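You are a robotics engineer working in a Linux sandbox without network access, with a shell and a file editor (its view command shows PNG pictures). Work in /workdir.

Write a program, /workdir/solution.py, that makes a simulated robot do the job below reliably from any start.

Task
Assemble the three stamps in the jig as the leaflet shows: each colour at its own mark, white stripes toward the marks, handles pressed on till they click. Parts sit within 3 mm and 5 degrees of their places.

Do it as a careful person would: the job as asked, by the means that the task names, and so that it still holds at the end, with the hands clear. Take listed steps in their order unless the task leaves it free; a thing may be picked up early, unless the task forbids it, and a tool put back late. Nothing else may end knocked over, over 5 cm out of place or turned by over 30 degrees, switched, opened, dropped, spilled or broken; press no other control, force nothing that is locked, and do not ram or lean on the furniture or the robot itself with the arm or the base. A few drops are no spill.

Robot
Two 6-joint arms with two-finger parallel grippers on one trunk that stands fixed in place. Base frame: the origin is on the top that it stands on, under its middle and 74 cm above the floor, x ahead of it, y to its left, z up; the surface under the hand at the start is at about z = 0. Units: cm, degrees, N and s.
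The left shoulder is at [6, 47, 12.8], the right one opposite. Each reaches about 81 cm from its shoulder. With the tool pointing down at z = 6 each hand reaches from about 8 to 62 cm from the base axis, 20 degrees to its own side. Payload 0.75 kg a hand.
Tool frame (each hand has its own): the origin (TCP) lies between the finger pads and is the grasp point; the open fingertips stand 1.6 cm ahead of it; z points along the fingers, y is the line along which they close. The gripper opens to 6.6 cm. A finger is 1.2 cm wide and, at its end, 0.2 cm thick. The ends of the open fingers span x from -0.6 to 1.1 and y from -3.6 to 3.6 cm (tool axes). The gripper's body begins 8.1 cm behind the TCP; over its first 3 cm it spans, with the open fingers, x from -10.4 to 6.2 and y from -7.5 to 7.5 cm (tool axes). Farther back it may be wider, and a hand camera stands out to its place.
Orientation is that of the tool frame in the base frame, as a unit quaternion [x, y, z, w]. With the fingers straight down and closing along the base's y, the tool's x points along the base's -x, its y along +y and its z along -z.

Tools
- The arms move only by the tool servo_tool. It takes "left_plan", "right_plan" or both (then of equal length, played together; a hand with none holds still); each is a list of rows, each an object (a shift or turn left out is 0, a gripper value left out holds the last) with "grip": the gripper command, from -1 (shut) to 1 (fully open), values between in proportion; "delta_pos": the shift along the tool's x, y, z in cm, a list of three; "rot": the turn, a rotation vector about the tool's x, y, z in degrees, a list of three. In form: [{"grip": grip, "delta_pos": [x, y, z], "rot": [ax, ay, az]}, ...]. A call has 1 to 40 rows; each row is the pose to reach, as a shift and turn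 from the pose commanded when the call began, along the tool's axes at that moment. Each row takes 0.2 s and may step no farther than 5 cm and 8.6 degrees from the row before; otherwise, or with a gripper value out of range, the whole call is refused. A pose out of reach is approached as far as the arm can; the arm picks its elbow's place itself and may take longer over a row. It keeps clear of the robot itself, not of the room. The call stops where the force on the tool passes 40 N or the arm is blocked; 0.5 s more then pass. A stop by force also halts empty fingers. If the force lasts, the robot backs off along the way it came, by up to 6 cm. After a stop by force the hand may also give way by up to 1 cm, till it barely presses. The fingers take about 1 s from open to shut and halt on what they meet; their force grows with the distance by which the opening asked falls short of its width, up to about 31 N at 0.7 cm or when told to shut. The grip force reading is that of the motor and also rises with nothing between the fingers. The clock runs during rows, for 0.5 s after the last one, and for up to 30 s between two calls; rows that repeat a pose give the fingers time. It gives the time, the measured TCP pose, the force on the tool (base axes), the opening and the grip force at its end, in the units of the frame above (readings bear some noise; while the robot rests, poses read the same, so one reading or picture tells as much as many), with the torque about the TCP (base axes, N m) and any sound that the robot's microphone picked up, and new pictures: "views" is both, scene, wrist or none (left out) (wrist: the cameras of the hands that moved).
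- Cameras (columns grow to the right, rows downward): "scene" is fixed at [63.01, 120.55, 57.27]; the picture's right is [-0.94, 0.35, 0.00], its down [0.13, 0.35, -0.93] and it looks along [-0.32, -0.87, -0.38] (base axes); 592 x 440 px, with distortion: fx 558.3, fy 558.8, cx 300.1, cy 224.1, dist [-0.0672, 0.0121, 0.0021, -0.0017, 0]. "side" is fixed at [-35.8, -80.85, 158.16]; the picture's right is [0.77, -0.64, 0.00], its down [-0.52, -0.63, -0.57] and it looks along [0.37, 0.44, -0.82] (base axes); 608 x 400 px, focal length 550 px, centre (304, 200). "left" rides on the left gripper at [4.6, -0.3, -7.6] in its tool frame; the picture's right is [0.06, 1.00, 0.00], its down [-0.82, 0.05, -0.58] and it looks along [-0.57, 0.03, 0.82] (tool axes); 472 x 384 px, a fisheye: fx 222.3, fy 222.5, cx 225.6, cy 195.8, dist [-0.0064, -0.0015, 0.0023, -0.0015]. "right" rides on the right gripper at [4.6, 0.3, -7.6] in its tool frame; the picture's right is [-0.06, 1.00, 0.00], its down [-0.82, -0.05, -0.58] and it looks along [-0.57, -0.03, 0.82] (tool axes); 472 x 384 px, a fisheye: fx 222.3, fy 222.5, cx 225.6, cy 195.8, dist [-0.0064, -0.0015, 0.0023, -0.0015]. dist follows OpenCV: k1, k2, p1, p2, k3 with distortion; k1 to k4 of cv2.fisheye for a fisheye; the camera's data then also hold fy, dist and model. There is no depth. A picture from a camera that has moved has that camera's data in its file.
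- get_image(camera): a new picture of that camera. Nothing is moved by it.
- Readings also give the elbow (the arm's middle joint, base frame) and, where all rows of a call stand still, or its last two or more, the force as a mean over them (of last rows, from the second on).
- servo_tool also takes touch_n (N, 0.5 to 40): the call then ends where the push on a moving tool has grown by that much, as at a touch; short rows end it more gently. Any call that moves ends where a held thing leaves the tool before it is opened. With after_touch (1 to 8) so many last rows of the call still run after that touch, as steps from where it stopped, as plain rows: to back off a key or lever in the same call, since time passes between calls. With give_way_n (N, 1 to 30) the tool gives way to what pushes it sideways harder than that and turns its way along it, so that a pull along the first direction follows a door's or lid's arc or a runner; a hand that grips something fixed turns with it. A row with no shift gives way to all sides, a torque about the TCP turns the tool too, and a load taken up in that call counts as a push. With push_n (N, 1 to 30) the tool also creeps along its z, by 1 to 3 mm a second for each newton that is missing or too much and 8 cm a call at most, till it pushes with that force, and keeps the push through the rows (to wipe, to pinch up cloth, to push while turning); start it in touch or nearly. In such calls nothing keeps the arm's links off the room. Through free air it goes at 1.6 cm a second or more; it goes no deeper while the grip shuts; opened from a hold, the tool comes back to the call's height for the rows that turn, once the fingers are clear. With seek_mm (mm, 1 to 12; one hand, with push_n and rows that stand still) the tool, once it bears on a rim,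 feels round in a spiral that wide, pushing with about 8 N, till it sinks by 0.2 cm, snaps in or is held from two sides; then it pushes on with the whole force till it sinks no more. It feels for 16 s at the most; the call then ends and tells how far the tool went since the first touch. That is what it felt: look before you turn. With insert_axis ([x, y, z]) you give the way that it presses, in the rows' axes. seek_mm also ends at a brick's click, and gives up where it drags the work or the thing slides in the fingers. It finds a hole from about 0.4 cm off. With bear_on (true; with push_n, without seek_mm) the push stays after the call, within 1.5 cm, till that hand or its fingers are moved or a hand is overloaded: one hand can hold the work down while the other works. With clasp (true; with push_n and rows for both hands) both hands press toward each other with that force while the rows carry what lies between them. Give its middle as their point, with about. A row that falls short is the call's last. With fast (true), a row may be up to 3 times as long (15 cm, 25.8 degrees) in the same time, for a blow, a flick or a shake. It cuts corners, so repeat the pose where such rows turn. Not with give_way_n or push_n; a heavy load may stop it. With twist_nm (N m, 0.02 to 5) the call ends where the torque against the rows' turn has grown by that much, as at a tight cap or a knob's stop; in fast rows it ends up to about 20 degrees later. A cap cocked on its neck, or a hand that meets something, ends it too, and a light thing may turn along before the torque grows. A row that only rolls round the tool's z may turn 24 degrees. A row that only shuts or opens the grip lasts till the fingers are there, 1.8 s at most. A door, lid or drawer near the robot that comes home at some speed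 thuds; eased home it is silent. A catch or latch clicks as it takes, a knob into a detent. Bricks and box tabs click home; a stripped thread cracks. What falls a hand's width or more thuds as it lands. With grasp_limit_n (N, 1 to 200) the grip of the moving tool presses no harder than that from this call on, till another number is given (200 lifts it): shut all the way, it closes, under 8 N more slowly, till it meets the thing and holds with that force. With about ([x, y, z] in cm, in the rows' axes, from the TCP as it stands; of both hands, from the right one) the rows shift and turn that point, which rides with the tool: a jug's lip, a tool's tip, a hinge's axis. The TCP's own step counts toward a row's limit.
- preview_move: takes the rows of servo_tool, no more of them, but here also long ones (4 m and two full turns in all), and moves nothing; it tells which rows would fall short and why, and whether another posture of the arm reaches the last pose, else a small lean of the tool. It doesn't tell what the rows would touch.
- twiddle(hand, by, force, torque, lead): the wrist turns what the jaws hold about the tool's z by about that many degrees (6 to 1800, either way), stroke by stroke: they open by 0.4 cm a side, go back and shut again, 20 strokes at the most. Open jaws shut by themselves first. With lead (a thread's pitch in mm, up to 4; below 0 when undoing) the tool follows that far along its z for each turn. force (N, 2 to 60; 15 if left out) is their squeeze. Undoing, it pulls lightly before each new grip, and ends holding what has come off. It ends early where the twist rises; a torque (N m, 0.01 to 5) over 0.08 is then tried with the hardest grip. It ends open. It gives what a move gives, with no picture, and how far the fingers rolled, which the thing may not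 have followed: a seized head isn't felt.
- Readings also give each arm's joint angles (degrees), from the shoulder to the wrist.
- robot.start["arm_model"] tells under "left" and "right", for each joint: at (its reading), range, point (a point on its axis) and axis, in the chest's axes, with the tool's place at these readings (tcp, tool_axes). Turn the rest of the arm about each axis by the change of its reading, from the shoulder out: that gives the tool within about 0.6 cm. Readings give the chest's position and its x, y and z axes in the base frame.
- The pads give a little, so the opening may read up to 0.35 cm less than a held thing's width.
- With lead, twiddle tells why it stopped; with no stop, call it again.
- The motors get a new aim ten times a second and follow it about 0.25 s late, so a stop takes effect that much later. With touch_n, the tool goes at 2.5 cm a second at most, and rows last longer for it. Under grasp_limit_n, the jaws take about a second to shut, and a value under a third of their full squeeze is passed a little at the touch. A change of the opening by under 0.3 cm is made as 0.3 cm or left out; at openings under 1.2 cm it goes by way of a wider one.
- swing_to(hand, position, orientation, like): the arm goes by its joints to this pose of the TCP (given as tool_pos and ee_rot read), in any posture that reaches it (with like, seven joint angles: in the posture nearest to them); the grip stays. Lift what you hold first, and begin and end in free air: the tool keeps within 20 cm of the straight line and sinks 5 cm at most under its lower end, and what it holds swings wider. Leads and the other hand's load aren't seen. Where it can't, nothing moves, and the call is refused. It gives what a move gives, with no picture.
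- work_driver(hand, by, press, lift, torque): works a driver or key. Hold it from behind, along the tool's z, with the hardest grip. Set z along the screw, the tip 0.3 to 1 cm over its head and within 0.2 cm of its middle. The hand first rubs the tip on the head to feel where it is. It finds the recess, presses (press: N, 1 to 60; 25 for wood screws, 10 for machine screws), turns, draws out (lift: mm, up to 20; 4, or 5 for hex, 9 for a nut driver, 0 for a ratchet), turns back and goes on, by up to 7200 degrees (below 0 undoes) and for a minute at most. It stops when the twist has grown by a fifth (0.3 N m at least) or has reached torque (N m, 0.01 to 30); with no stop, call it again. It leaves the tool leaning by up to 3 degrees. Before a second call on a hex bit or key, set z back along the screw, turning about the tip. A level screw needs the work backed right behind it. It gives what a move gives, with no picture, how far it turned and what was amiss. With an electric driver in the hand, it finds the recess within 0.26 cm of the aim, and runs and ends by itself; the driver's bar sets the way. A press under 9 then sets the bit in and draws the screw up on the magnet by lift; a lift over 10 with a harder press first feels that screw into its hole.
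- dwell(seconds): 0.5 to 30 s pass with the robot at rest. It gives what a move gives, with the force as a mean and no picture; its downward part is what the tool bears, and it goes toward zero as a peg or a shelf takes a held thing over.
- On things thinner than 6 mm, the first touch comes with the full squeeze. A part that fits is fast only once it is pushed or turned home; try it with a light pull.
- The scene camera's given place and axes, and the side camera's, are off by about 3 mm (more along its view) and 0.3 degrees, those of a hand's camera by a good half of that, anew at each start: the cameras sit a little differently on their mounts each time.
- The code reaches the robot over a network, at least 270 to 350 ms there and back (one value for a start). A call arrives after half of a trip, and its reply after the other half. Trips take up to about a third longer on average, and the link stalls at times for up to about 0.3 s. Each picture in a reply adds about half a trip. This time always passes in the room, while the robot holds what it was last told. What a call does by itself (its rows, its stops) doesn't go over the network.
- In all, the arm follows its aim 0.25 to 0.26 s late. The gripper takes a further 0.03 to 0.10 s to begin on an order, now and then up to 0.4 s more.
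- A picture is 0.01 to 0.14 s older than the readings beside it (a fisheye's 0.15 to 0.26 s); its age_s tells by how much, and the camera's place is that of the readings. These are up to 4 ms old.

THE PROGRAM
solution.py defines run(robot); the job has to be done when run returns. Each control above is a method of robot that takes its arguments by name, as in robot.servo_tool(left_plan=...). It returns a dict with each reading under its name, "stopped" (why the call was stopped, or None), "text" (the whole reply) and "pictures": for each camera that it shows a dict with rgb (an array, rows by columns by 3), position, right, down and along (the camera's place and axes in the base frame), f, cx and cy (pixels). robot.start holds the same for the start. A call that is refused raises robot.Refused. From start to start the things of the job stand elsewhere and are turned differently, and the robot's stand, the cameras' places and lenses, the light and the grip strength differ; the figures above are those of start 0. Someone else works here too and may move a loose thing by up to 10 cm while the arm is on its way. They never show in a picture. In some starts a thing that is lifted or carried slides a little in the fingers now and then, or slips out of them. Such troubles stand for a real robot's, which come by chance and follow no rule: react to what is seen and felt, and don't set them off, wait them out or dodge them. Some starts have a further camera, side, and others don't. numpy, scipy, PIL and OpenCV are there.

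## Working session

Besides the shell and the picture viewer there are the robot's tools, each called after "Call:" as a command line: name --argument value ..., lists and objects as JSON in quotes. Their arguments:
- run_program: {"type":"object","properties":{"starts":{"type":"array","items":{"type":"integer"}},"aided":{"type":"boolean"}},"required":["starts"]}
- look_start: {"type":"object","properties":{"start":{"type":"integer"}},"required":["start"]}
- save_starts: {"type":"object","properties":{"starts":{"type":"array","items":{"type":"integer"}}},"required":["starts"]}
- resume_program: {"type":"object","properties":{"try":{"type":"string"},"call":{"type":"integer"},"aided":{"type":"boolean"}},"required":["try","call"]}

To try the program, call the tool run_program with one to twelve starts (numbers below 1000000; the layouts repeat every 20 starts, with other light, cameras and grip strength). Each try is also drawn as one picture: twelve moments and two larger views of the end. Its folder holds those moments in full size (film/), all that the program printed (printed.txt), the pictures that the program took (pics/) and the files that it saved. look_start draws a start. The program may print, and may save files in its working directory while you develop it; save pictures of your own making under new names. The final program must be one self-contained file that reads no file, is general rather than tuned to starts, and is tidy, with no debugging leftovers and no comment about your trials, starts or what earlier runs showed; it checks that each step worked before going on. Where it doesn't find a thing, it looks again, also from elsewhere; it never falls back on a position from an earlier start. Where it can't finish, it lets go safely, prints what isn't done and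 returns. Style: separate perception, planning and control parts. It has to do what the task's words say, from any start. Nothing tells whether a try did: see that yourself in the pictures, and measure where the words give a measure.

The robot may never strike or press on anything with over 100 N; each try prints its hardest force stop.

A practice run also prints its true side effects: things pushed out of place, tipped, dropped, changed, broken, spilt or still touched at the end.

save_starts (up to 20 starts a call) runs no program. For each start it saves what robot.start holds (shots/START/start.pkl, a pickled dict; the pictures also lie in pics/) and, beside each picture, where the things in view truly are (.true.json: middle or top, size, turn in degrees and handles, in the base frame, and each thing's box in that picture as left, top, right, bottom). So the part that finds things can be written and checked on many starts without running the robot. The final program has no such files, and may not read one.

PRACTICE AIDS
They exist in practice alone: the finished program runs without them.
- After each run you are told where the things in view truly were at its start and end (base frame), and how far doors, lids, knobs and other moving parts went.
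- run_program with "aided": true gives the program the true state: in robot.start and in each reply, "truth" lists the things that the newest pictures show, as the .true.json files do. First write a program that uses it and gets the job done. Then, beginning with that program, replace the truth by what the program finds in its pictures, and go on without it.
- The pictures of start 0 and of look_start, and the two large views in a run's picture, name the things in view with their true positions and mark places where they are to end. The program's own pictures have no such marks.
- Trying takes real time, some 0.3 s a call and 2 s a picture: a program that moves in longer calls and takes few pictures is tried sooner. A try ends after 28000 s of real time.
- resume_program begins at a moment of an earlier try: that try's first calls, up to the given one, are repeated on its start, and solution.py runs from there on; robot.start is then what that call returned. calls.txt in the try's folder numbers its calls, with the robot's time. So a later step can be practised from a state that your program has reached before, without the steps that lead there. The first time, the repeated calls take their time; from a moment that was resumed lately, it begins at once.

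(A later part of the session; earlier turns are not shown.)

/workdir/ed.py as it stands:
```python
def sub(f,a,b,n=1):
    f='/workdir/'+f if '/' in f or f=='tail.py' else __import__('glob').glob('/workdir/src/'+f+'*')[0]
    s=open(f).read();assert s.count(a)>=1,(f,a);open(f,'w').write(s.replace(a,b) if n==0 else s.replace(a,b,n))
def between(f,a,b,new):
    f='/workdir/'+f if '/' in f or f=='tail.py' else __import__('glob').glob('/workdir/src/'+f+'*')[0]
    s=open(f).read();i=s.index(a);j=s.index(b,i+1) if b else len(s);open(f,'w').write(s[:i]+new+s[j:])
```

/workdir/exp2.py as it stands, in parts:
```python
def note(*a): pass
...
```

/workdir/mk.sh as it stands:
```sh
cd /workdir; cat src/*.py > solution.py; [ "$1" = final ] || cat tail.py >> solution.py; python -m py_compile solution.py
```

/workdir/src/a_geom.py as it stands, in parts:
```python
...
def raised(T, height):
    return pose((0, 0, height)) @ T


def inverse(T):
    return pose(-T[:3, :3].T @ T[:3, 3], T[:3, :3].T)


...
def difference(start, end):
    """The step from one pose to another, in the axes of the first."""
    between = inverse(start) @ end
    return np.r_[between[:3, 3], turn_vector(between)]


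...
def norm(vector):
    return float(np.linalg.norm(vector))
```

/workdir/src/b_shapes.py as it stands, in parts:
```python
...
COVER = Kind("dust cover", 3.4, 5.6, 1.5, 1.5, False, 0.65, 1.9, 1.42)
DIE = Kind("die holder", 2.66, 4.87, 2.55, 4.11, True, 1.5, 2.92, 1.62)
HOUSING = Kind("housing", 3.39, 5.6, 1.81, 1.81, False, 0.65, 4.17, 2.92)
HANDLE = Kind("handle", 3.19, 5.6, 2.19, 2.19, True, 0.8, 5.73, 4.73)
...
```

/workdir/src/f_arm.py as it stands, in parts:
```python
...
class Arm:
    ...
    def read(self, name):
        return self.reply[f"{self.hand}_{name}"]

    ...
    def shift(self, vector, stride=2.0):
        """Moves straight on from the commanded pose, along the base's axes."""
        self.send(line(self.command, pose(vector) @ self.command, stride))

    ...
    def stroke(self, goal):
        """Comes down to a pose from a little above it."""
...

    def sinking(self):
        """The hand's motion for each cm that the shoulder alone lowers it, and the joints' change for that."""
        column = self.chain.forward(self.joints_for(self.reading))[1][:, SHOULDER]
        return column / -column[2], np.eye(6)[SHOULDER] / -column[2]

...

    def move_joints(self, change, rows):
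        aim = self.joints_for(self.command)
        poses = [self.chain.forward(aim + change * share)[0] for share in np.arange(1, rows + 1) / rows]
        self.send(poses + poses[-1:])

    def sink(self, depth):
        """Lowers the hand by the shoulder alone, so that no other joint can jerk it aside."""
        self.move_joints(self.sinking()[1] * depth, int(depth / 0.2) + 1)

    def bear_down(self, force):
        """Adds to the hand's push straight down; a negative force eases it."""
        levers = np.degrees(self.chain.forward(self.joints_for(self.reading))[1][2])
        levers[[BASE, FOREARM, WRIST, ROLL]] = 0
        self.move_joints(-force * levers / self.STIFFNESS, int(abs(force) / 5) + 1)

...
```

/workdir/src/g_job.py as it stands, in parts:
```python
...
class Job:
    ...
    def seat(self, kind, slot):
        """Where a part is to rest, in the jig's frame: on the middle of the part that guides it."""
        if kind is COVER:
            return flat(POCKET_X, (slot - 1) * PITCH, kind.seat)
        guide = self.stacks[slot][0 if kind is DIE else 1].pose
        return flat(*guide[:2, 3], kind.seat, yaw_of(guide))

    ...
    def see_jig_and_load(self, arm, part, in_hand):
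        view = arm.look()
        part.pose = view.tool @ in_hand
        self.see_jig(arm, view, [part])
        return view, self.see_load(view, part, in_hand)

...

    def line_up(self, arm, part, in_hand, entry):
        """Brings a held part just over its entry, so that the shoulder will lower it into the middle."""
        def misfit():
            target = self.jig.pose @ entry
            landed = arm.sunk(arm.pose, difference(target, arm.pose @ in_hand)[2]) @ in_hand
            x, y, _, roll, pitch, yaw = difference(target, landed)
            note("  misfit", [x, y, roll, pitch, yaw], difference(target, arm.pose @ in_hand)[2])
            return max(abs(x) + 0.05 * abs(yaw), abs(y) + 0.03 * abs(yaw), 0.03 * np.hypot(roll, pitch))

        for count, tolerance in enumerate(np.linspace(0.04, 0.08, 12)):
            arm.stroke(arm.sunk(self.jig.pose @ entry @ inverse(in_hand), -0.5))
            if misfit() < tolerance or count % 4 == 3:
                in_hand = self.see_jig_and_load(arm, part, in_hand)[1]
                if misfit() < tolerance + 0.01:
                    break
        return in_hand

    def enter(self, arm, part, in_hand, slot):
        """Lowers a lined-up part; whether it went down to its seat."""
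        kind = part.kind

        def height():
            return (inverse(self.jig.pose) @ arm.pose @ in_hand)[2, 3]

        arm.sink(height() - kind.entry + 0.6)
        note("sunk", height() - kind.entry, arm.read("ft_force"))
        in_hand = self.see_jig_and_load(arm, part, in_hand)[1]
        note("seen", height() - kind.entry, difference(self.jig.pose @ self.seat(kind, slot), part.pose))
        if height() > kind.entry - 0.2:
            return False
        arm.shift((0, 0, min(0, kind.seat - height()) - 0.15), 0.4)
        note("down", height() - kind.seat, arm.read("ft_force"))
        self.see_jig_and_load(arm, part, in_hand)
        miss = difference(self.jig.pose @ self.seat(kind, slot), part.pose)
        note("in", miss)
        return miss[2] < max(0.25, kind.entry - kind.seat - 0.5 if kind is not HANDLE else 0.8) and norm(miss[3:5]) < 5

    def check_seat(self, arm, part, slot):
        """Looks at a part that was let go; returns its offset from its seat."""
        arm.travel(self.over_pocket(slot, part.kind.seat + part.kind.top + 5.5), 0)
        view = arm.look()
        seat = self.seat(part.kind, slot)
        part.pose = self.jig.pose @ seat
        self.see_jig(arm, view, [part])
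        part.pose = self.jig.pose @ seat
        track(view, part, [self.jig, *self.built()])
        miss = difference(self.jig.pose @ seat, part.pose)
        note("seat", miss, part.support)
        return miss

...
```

```bash
cd /workdir && python - <<'E'
from ed import *
between('g','    def line_up(','    def check_seat(','''    def line_up(self, arm, part, in_hand, entry):
        """Brings a held part to rest just over its entry."""
        def misfit():
            x, y, z, roll, pitch, yaw = difference(self.jig.pose @ entry, arm.pose @ in_hand)
            note("  misfit", [x, y, z, roll, pitch, yaw])
            return max(abs(x) + 0.05 * abs(yaw), abs(y) + 0.03 * abs(yaw), 0.03 * np.hypot(roll, pitch))

        for count, tolerance in enumerate(np.linspace(0.04, 0.08, 12)):
            arm.stroke(self.jig.pose @ raised(entry, 0.5) @ inverse(in_hand))
            if misfit() < tolerance or count % 4 == 3:
                in_hand = self.see_jig_and_load(arm, part, in_hand)[1]
                if misfit() < tolerance + 0.01:
                    break
        return in_hand

    def enter(self, arm, part, in_hand, slot):
        """Lowers a lined-up part; whether it went down to its seat."""
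        kind = part.kind

        def height():
            return (inverse(self.jig.pose) @ arm.pose @ in_hand)[2, 3]

        arm.shift((0, 0, kind.entry - 0.7 - height()), 0.2)
        note("sunk", height() - kind.entry, arm.read("ft_force"))
        in_hand = self.see_jig_and_load(arm, part, in_hand)[1]
        note("seen", height() - kind.entry, difference(self.jig.pose @ self.seat(kind, slot), part.pose))
        if height() > kind.entry - 0.2:
            return False
        arm.shift((0, 0, min(0, kind.seat - height()) - 0.15), 0.3)
        note("down", height() - kind.seat, arm.read("ft_force"))
        self.see_jig_and_load(arm, part, in_hand)
        miss = difference(self.jig.pose @ self.seat(kind, slot), part.pose)
        note("in", miss)
        return miss[2] < max(0.25, kind.entry - kind.seat - 0.5 if kind is not HANDLE else 0.8) and norm(miss[3:5]) < 5

''')
between('f','    def sinking(','    def move_joints(','')
between('f','    def sink(','    def bear_down(','')
sub('b','True, 1.5, 2.92, 1.62)','True, 1.5, 2.85, 1.62)')
E
sh mk.sh; cat runs/011_start26/calls.txt | sed -n '258,264p' | cut -c1-150
```

```text
258 580.1 s servo_tool
259 581.1 s servo_tool
260 586.4 s servo_tool
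261 590.1 s servo_tool
262 591.1 s servo_tool
263 593.9 s servo_tool
264 597.2 s servo_tool
```

Call:
run_program --starts '[26]' --aided true

```text
start 26: the program ran to its end; ended at 1405 s after 625 calls; force stops 0; side effects: none; picture: runs/014_start26/film.png
truly, at the start (base frame, cm): dust cover middle [22.0, 38.0, 1.4], turned 175.0 degrees; red die holder middle [31.3, 14.2, 2.5], turned 80.0 degrees; stamp housing middle [21.7, -27.2, 1.5], turned 7.0 degrees; dust cover middle [33.0, 28.7, 1.4], turned -170.0 degrees; blue die holder middle [41.4, 22.2, 2.7], turned 78.0 degrees; stamp housing middle [34.7, -20.8, 1.4], turned 143.0 degrees; dust cover middle [46.1, 16.2, 1.4], turned 176.0 degrees; green die holder middle [8.7, 18.5, 2.1], turned 141.0 degrees; stamp housing middle [39.5, -30.4, 1.5], turned -115.0 degrees; red stamp handle middle [50.0, -32.1, 1.6], turned -41.0 degrees; blue stamp handle middle [22.1, -36.3, 1.7], turned 109.0 degrees; green stamp handle middle [41.8, -39.3, 1.7], turned -172.0 degrees; stamp jig middle [34.0, -3.0, 1.0], turned -90.0 degrees; cover board middle [35.0, 27.5, 0.3], turned -90.0 degrees; stamp leaflet middle [61.0, -3.0, 13.3], turned -90.0 degrees; handle board middle [34.2, -34.2, 0.3], turned -89.0 degrees
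truly, at the end (base frame, cm): dust cover middle [34.7, -11.3, 2.2], turned -90.0 degrees; red die holder middle [34.7, 5.1, 3.7], turned -90.0 degrees; stamp housing middle [34.7, -11.3, 3.8], turned 89.0 degrees; dust cover middle [34.8, 5.2, 2.2], turned 90.0 degrees; blue die holder middle [34.7, -3.0, 3.7], turned -90.0 degrees; stamp housing middle [34.7, 5.1, 3.8], turned -90.0 degrees; dust cover middle [34.7, -3.0, 2.2], turned -90.0 degrees; green die holder middle [34.7, -11.3, 3.7], turned -90.0 degrees; stamp housing middle [34.7, -2.9, 3.8], turned 90.0 degrees; red stamp handle middle [34.7, 5.1, 5.8], turned -89.0 degrees; blue stamp handle middle [34.7, -3.0, 5.8], turned -90.0 degrees; green stamp handle middle [34.7, -11.3, 5.8], turned -90.0 degrees; cover board middle [35.0, 27.5, 0.3], turned -90.0 degrees; handle board middle [34.2, -34.2, 0.3], turned -89.0 degrees; printed yellow t-shirt middle [32.1, 51.3, 3.2], its own corners (two of the hem, then the upper outer ends) [[32.5, 43.4, 0.1], [31.7, 50.6, 0.1], [41.9, 56.2, 0.1], [24.4, 45.8, 0.1]], the middle of its top edge [34.3, 59.7, 0.5], 20% lying open; stamp jig middle [34.0, -3.0, 1.0], turned -90.0 degrees
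calls 625 pics 159 cpu 47
```

```bash
cd /workdir && grep -v "held\|misfit\|TRUTH" runs/014_start26/notes.txt | cut -c1-150
```

```text
c32 p10 take dust cover 2 left 0 True 0.33 [33.14 28.63 0.64] 1.57
c54 p17 sunk -0.40 [1.70 -1.90 10.60]
c55 p18 seen -0.59 [-0.06 -0.01 -0.11 -0.02 0.55 0.13]
c56 p18 down -0.11 [1.20 -0.50 13.20]
c57 p19 in [-0.02 -0.04 -0.13 -0.15 0.69 0.14]
c61 p20 seat [-0.05 -0.04 -0.02 -0.19 1.05 -0.42] 0.91
c63 p21 take dust cover 0 left 3 False 3.49 [21.91 37.98 0.67] 2.13
c87 p25 take dust cover 0 right 2 True 0.50 [21.56 0.73 0.09] 1.07
c104 p30 sunk -0.41 [-0.20 -0.50 10.10]
c105 p31 seen -0.39 [0.02 0.06 0.09 0.03 -0.63 -0.01]
c106 p31 down 0.08 [-0.20 -1.30 12.80]
c107 p32 in [0.05 0.06 0.09 0.08 -0.88 0.17]
c111 p33 seat [-0.02 0.03 0.00 -0.32 1.05 -0.12] 0.87
c116 p34 take dust cover 1 left 0 False 3.50 [46.03 16.02 0.65] 1.65
c140 p38 take dust cover 1 right 2 True 0.50 [21.20 0.68 0.03] 3.31
c161 p44 sunk -0.27 [2.20 3.10 4.70]
c162 p45 seen -0.29 [0.07 0.08 0.19 0.33 -0.47 -0.09]
c163 p45 down -0.02 [2.30 3.40 8.50]
c164 p46 in [0.07 0.12 0.02 0.41 -0.68 -0.16]
c168 p47 seat [-0.00 0.01 -0.05 -0.35 0.75 -0.07] 0.89
c173 p48 take green die holder 0 left 2 False 3.29 [8.49 18.20 -0.15] 1.24
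c198 p52 take green die holder 0 right 0 True 0.50 [21.11 0.82 -0.36] 1.67
c208 p55 stack dust cover [0.04 0.01 0.00 -0.00 0.00 0.05] 0.92
c214 p57 sunk -0.66 [1.80 0.90 4.00]
c215 p58 seen -0.65 [-0.03 -0.00 0.58 0.05 0.06 0.23]
c216 p58 down 0.04 [1.80 2.00 10.30]
c217 p59 in [-0.00 0.05 0.06 0.24 -0.22 0.22]
c221 p60 seat [-0.01 -0.13 0.02 0.32 -0.82 0.10] 0.89
c226 p61 take red die holder 2 left 0 True 3.01 [31.18 14.35 0.30] 11.89
c237 p64 stack dust cover [0.09 0.04 -0.00 -0.00 0.01 0.48] 0.83
c250 p67 sunk -0.65 [1.40 -2.20 3.40]
c251 p68 seen -0.67 [-0.09 0.01 0.56 0.10 0.13 0.26]
c252 p68 down -0.02 [0.00 0.80 6.20]
c253 p69 in [-0.05 -0.07 0.02 -0.05 -0.02 0.34]
c257 p70 seat [-0.02 -0.09 -0.02 -0.16 -0.58 0.24] 0.90
c260 p71 take blue die holder 1 left 0 False 3.43 [41.36 22.05 0.40] 0.35
c284 p75 take blue die holder 1 right 0 True 0.50 [21.16 0.72 -0.31] 0.43
c294 p78 stack dust cover [0.02 0.02 0.00 -0.00 0.00 0.27] 0.93
c306 p81 sunk -0.48 [1.70 2.80 5.00]
c307 p82 seen -0.52 [-0.07 0.10 0.71 0.19 -0.21 -0.07]
c308 p82 down -0.01 [2.30 2.00 5.60]
c309 p83 in [-0.08 0.12 0.02 0.30 -0.60 -0.07]
c313 p84 seat [-0.07 0.06 -0.06 -0.69 -0.48 -0.29] 0.88
c316 p85 take housing 0 right 2 True 0.25 [21.94 -27.05 0.47] 1.09
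c328 p88 stack green die holder [-0.04 -0.02 0.00 0.01 -0.00 0.10] 0.87
c339 p92 sunk -0.50 [2.00 0.90 4.60]
c340 p93 seen -0.54 [-0.04 0.01 0.71 -0.10 -0.12 -0.46]
c341 p93 down -0.04 [0.60 2.20 5.70]
c342 p94 in [-0.02 0.09 -0.04 -0.13 -0.47 -0.66]
c346 p95 seat [-0.05 0.00 -0.07 0.26 0.32 -1.90] 0.47
c349 p96 take housing 1 right 0 True 0.37 [39.58 -30.33 0.39] 0.33
c360 p99 stack blue die holder [-0.03 0.03 -0.00 -0.01 -0.01 0.14] 0.86
c368 p101 sunk -0.19 [3.60 4.40 4.10]
c369 p102 seen -0.22 [0.05 0.05 1.03 0.20 -0.82 -0.07]
c370 p102 down 0.07 [1.00 3.10 4.90]
c371 p103 in [-0.01 0.09 0.08 0.37 -1.02 -0.18]
c375 p104 seat [-0.08 0.04 -0.09 -0.91 0.25 -0.48] 0.45
c377 p105 take housing 2 right 0 False 3.40 [34.74 -20.72 0.32] 9.07
c402 p109 take housing 2 left 2 True 0.50 [20.80 -0.82 0.08] 1.24
c413 p112 stack red die holder [-0.03 0.01 0.00 0.00 -0.01 0.21] 0.91
c423 p115 sunk -0.48 [1.70 -0.70 3.80]
c424 p116 seen -0.48 [0.01 -0.04 0.77 -0.52 -0.09 0.05]
c425 p116 down 0.01 [-0.10 -0.20 4.70]
c426 p117 in [0.00 -0.05 -0.01 -0.63 -0.49 0.16]
c430 p118 seat [-0.04 -0.02 -0.09 0.16 0.75 0.07] 0.49
c434 p119 take green handle 0 right 0 True 0.37 [41.86 -39.38 0.42] 0.84
c445 p122 stack housing [0.00 0.00 -0.01 -0.00 -0.00 0.06] 0.81
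c445 p122 stack green die holder [-0.04 0.01 -0.00 -0.00 -0.01 0.01] 0.80
c452 p125 sunk -0.41 [1.80 2.60 4.40]
c453 p126 seen -0.47 [0.02 0.02 0.53 0.23 0.29 -0.10]
c454 p126 down 0.04 [4.10 6.40 10.70]
c455 p127 in [0.06 0.10 0.05 0.45 0.20 -0.06]
c459 p128 seat [0.08 0.10 0.10 -0.27 0.46 -0.01] 0.87
c464 p128 press 5 [34.63 -10.91 8.57] [-1.40 -1.50 7.00] False
c465 p128 press 10 [34.63 -10.92 8.57] [-2.90 -3.50 8.30] False
c466 p128 press 15 [34.63 -10.90 8.55] [4.10 5.10 14.60] False
c467 p128 press 20 [34.63 -10.89 8.53] [2.00 3.50 15.90] False
c468 p128 press 25 [34.62 -10.91 8.52] [-1.60 -2.20 15.40] False
c469 p128 TEXT heard: snap
c469 p128 press 30 [34.62 -10.92 8.45] [-2.60 -4.50 17.60] False
c470 p128 press 35 [34.61 -10.93 8.44] [3.00 2.60 23.70] False
c471 p128 press 40 [34.61 -10.93 8.44] [0.80 -0.60 23.90] False
c472 p128 press 45 [34.60 -10.95 8.43] [-4.30 -4.40 25.00] False
c477 p129 seat [-0.07 -0.00 -0.02 -0.17 1.80 0.04] 0.86
c479 p130 take blue handle 1 right 2 False 3.20 [22.29 -36.35 0.49] 0.81
c501 p134 take blue handle 1 right 0 True 0.49 [21.01 -0.26 -0.14] 0.92
c511 p137 stack housing [-0.00 0.00 -0.00 -0.00 -0.00 -0.26] 0.87
c511 p137 stack blue die holder [-0.02 0.03 -0.00 -0.01 -0.01 -0.07] 0.90
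c521 p140 sunk -0.25 [5.00 6.60 3.80]
c522 p141 seen -0.25 [-0.03 -0.00 0.75 0.29 -0.54 -0.31]
c523 p141 down 0.16 [-0.10 -2.70 3.20]
c524 p142 in [-0.05 0.00 0.13 0.57 -0.56 -0.38]
c528 p143 seat [0.02 0.01 0.06 0.21 1.75 0.05] 0.90
c536 p143 press 5 [34.55 -2.28 8.61] [3.80 5.70 7.20] False
c537 p143 press 10 [34.53 -2.32 8.59] [1.30 1.10 7.60] False
c538 p143 press 15 [34.50 -2.33 8.58] [0.90 -0.70 8.80] False
c539 p143 press 20 [34.50 -2.32 8.57] [4.80 9.50 15.10] False
c540 p143 press 25 [34.47 -2.33 8.56] [6.50 10.90 17.70] False
c541 p143 press 30 [34.46 -2.35 8.55] [3.00 3.70 18.20] False
c542 p143 press 35 [34.46 -2.36 8.53] [-0.70 0.30 19.60] False
c543 p143 TEXT heard: snap
c543 p143 press 40 [34.47 -2.43 8.46] [2.60 4.50 21.80] False
c544 p143 press 45 [34.47 -2.45 8.45] [-0.30 -1.10 23.30] False
c549 p144 seat [0.02 -0.15 -0.05 -0.02 1.34 0.04] 0.83
c552 p145 take red handle 2 right 1 False 15.91 [49.85 -32.02 0.29] 8.11
c578 p149 take red handle 2 left 0 True 0.50 [20.77 -0.76 0.03] 1.24
c588 p152 stack housing [0.02 0.00 -0.00 0.00 0.01 0.05] 0.97
c588 p152 stack red die holder [-0.01 -0.02 -0.00 0.01 -0.00 -0.01] 0.95
c596 p154 sunk -0.40 [0.30 -0.60 4.70]
c597 p155 seen -0.41 [0.02 -0.09 0.59 -0.13 0.32 -0.03]
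c598 p155 down 0.12 [-0.70 1.60 6.10]
c599 p156 in [-0.04 -0.07 0.10 -0.13 0.22 -0.02]
c603 p157 seat [0.01 -0.05 0.07 -0.33 1.44 0.38] 0.86
c610 p157 press 5 [34.53 4.84 8.69] [6.10 -8.00 10.30] False
c611 p157 press 10 [34.54 4.85 8.68] [4.50 -4.00 11.10] False
c612 p157 press 15 [34.54 4.86 8.68] [2.80 -4.10 12.50] False
c613 p157 press 20 [34.53 4.87 8.67] [1.40 -1.20 13.80] False
c614 p157 press 25 [34.49 4.89 8.64] [-2.10 3.40 13.30] False
c615 p157 press 30 [34.48 4.89 8.63] [-2.30 4.20 17.30] False
c616 p157 TEXT heard: snap
c616 p157 press 35 [34.48 4.90 8.55] [4.70 -6.30 24.40] False
c617 p157 press 40 [34.48 4.91 8.55] [3.00 -4.50 26.60] False
c618 p157 press 45 [34.46 4.93 8.54] [1.90 -2.50 28.10] False
c623 p158 seat [-0.07 0.03 -0.04 -0.03 1.55 0.61] 0.86
```

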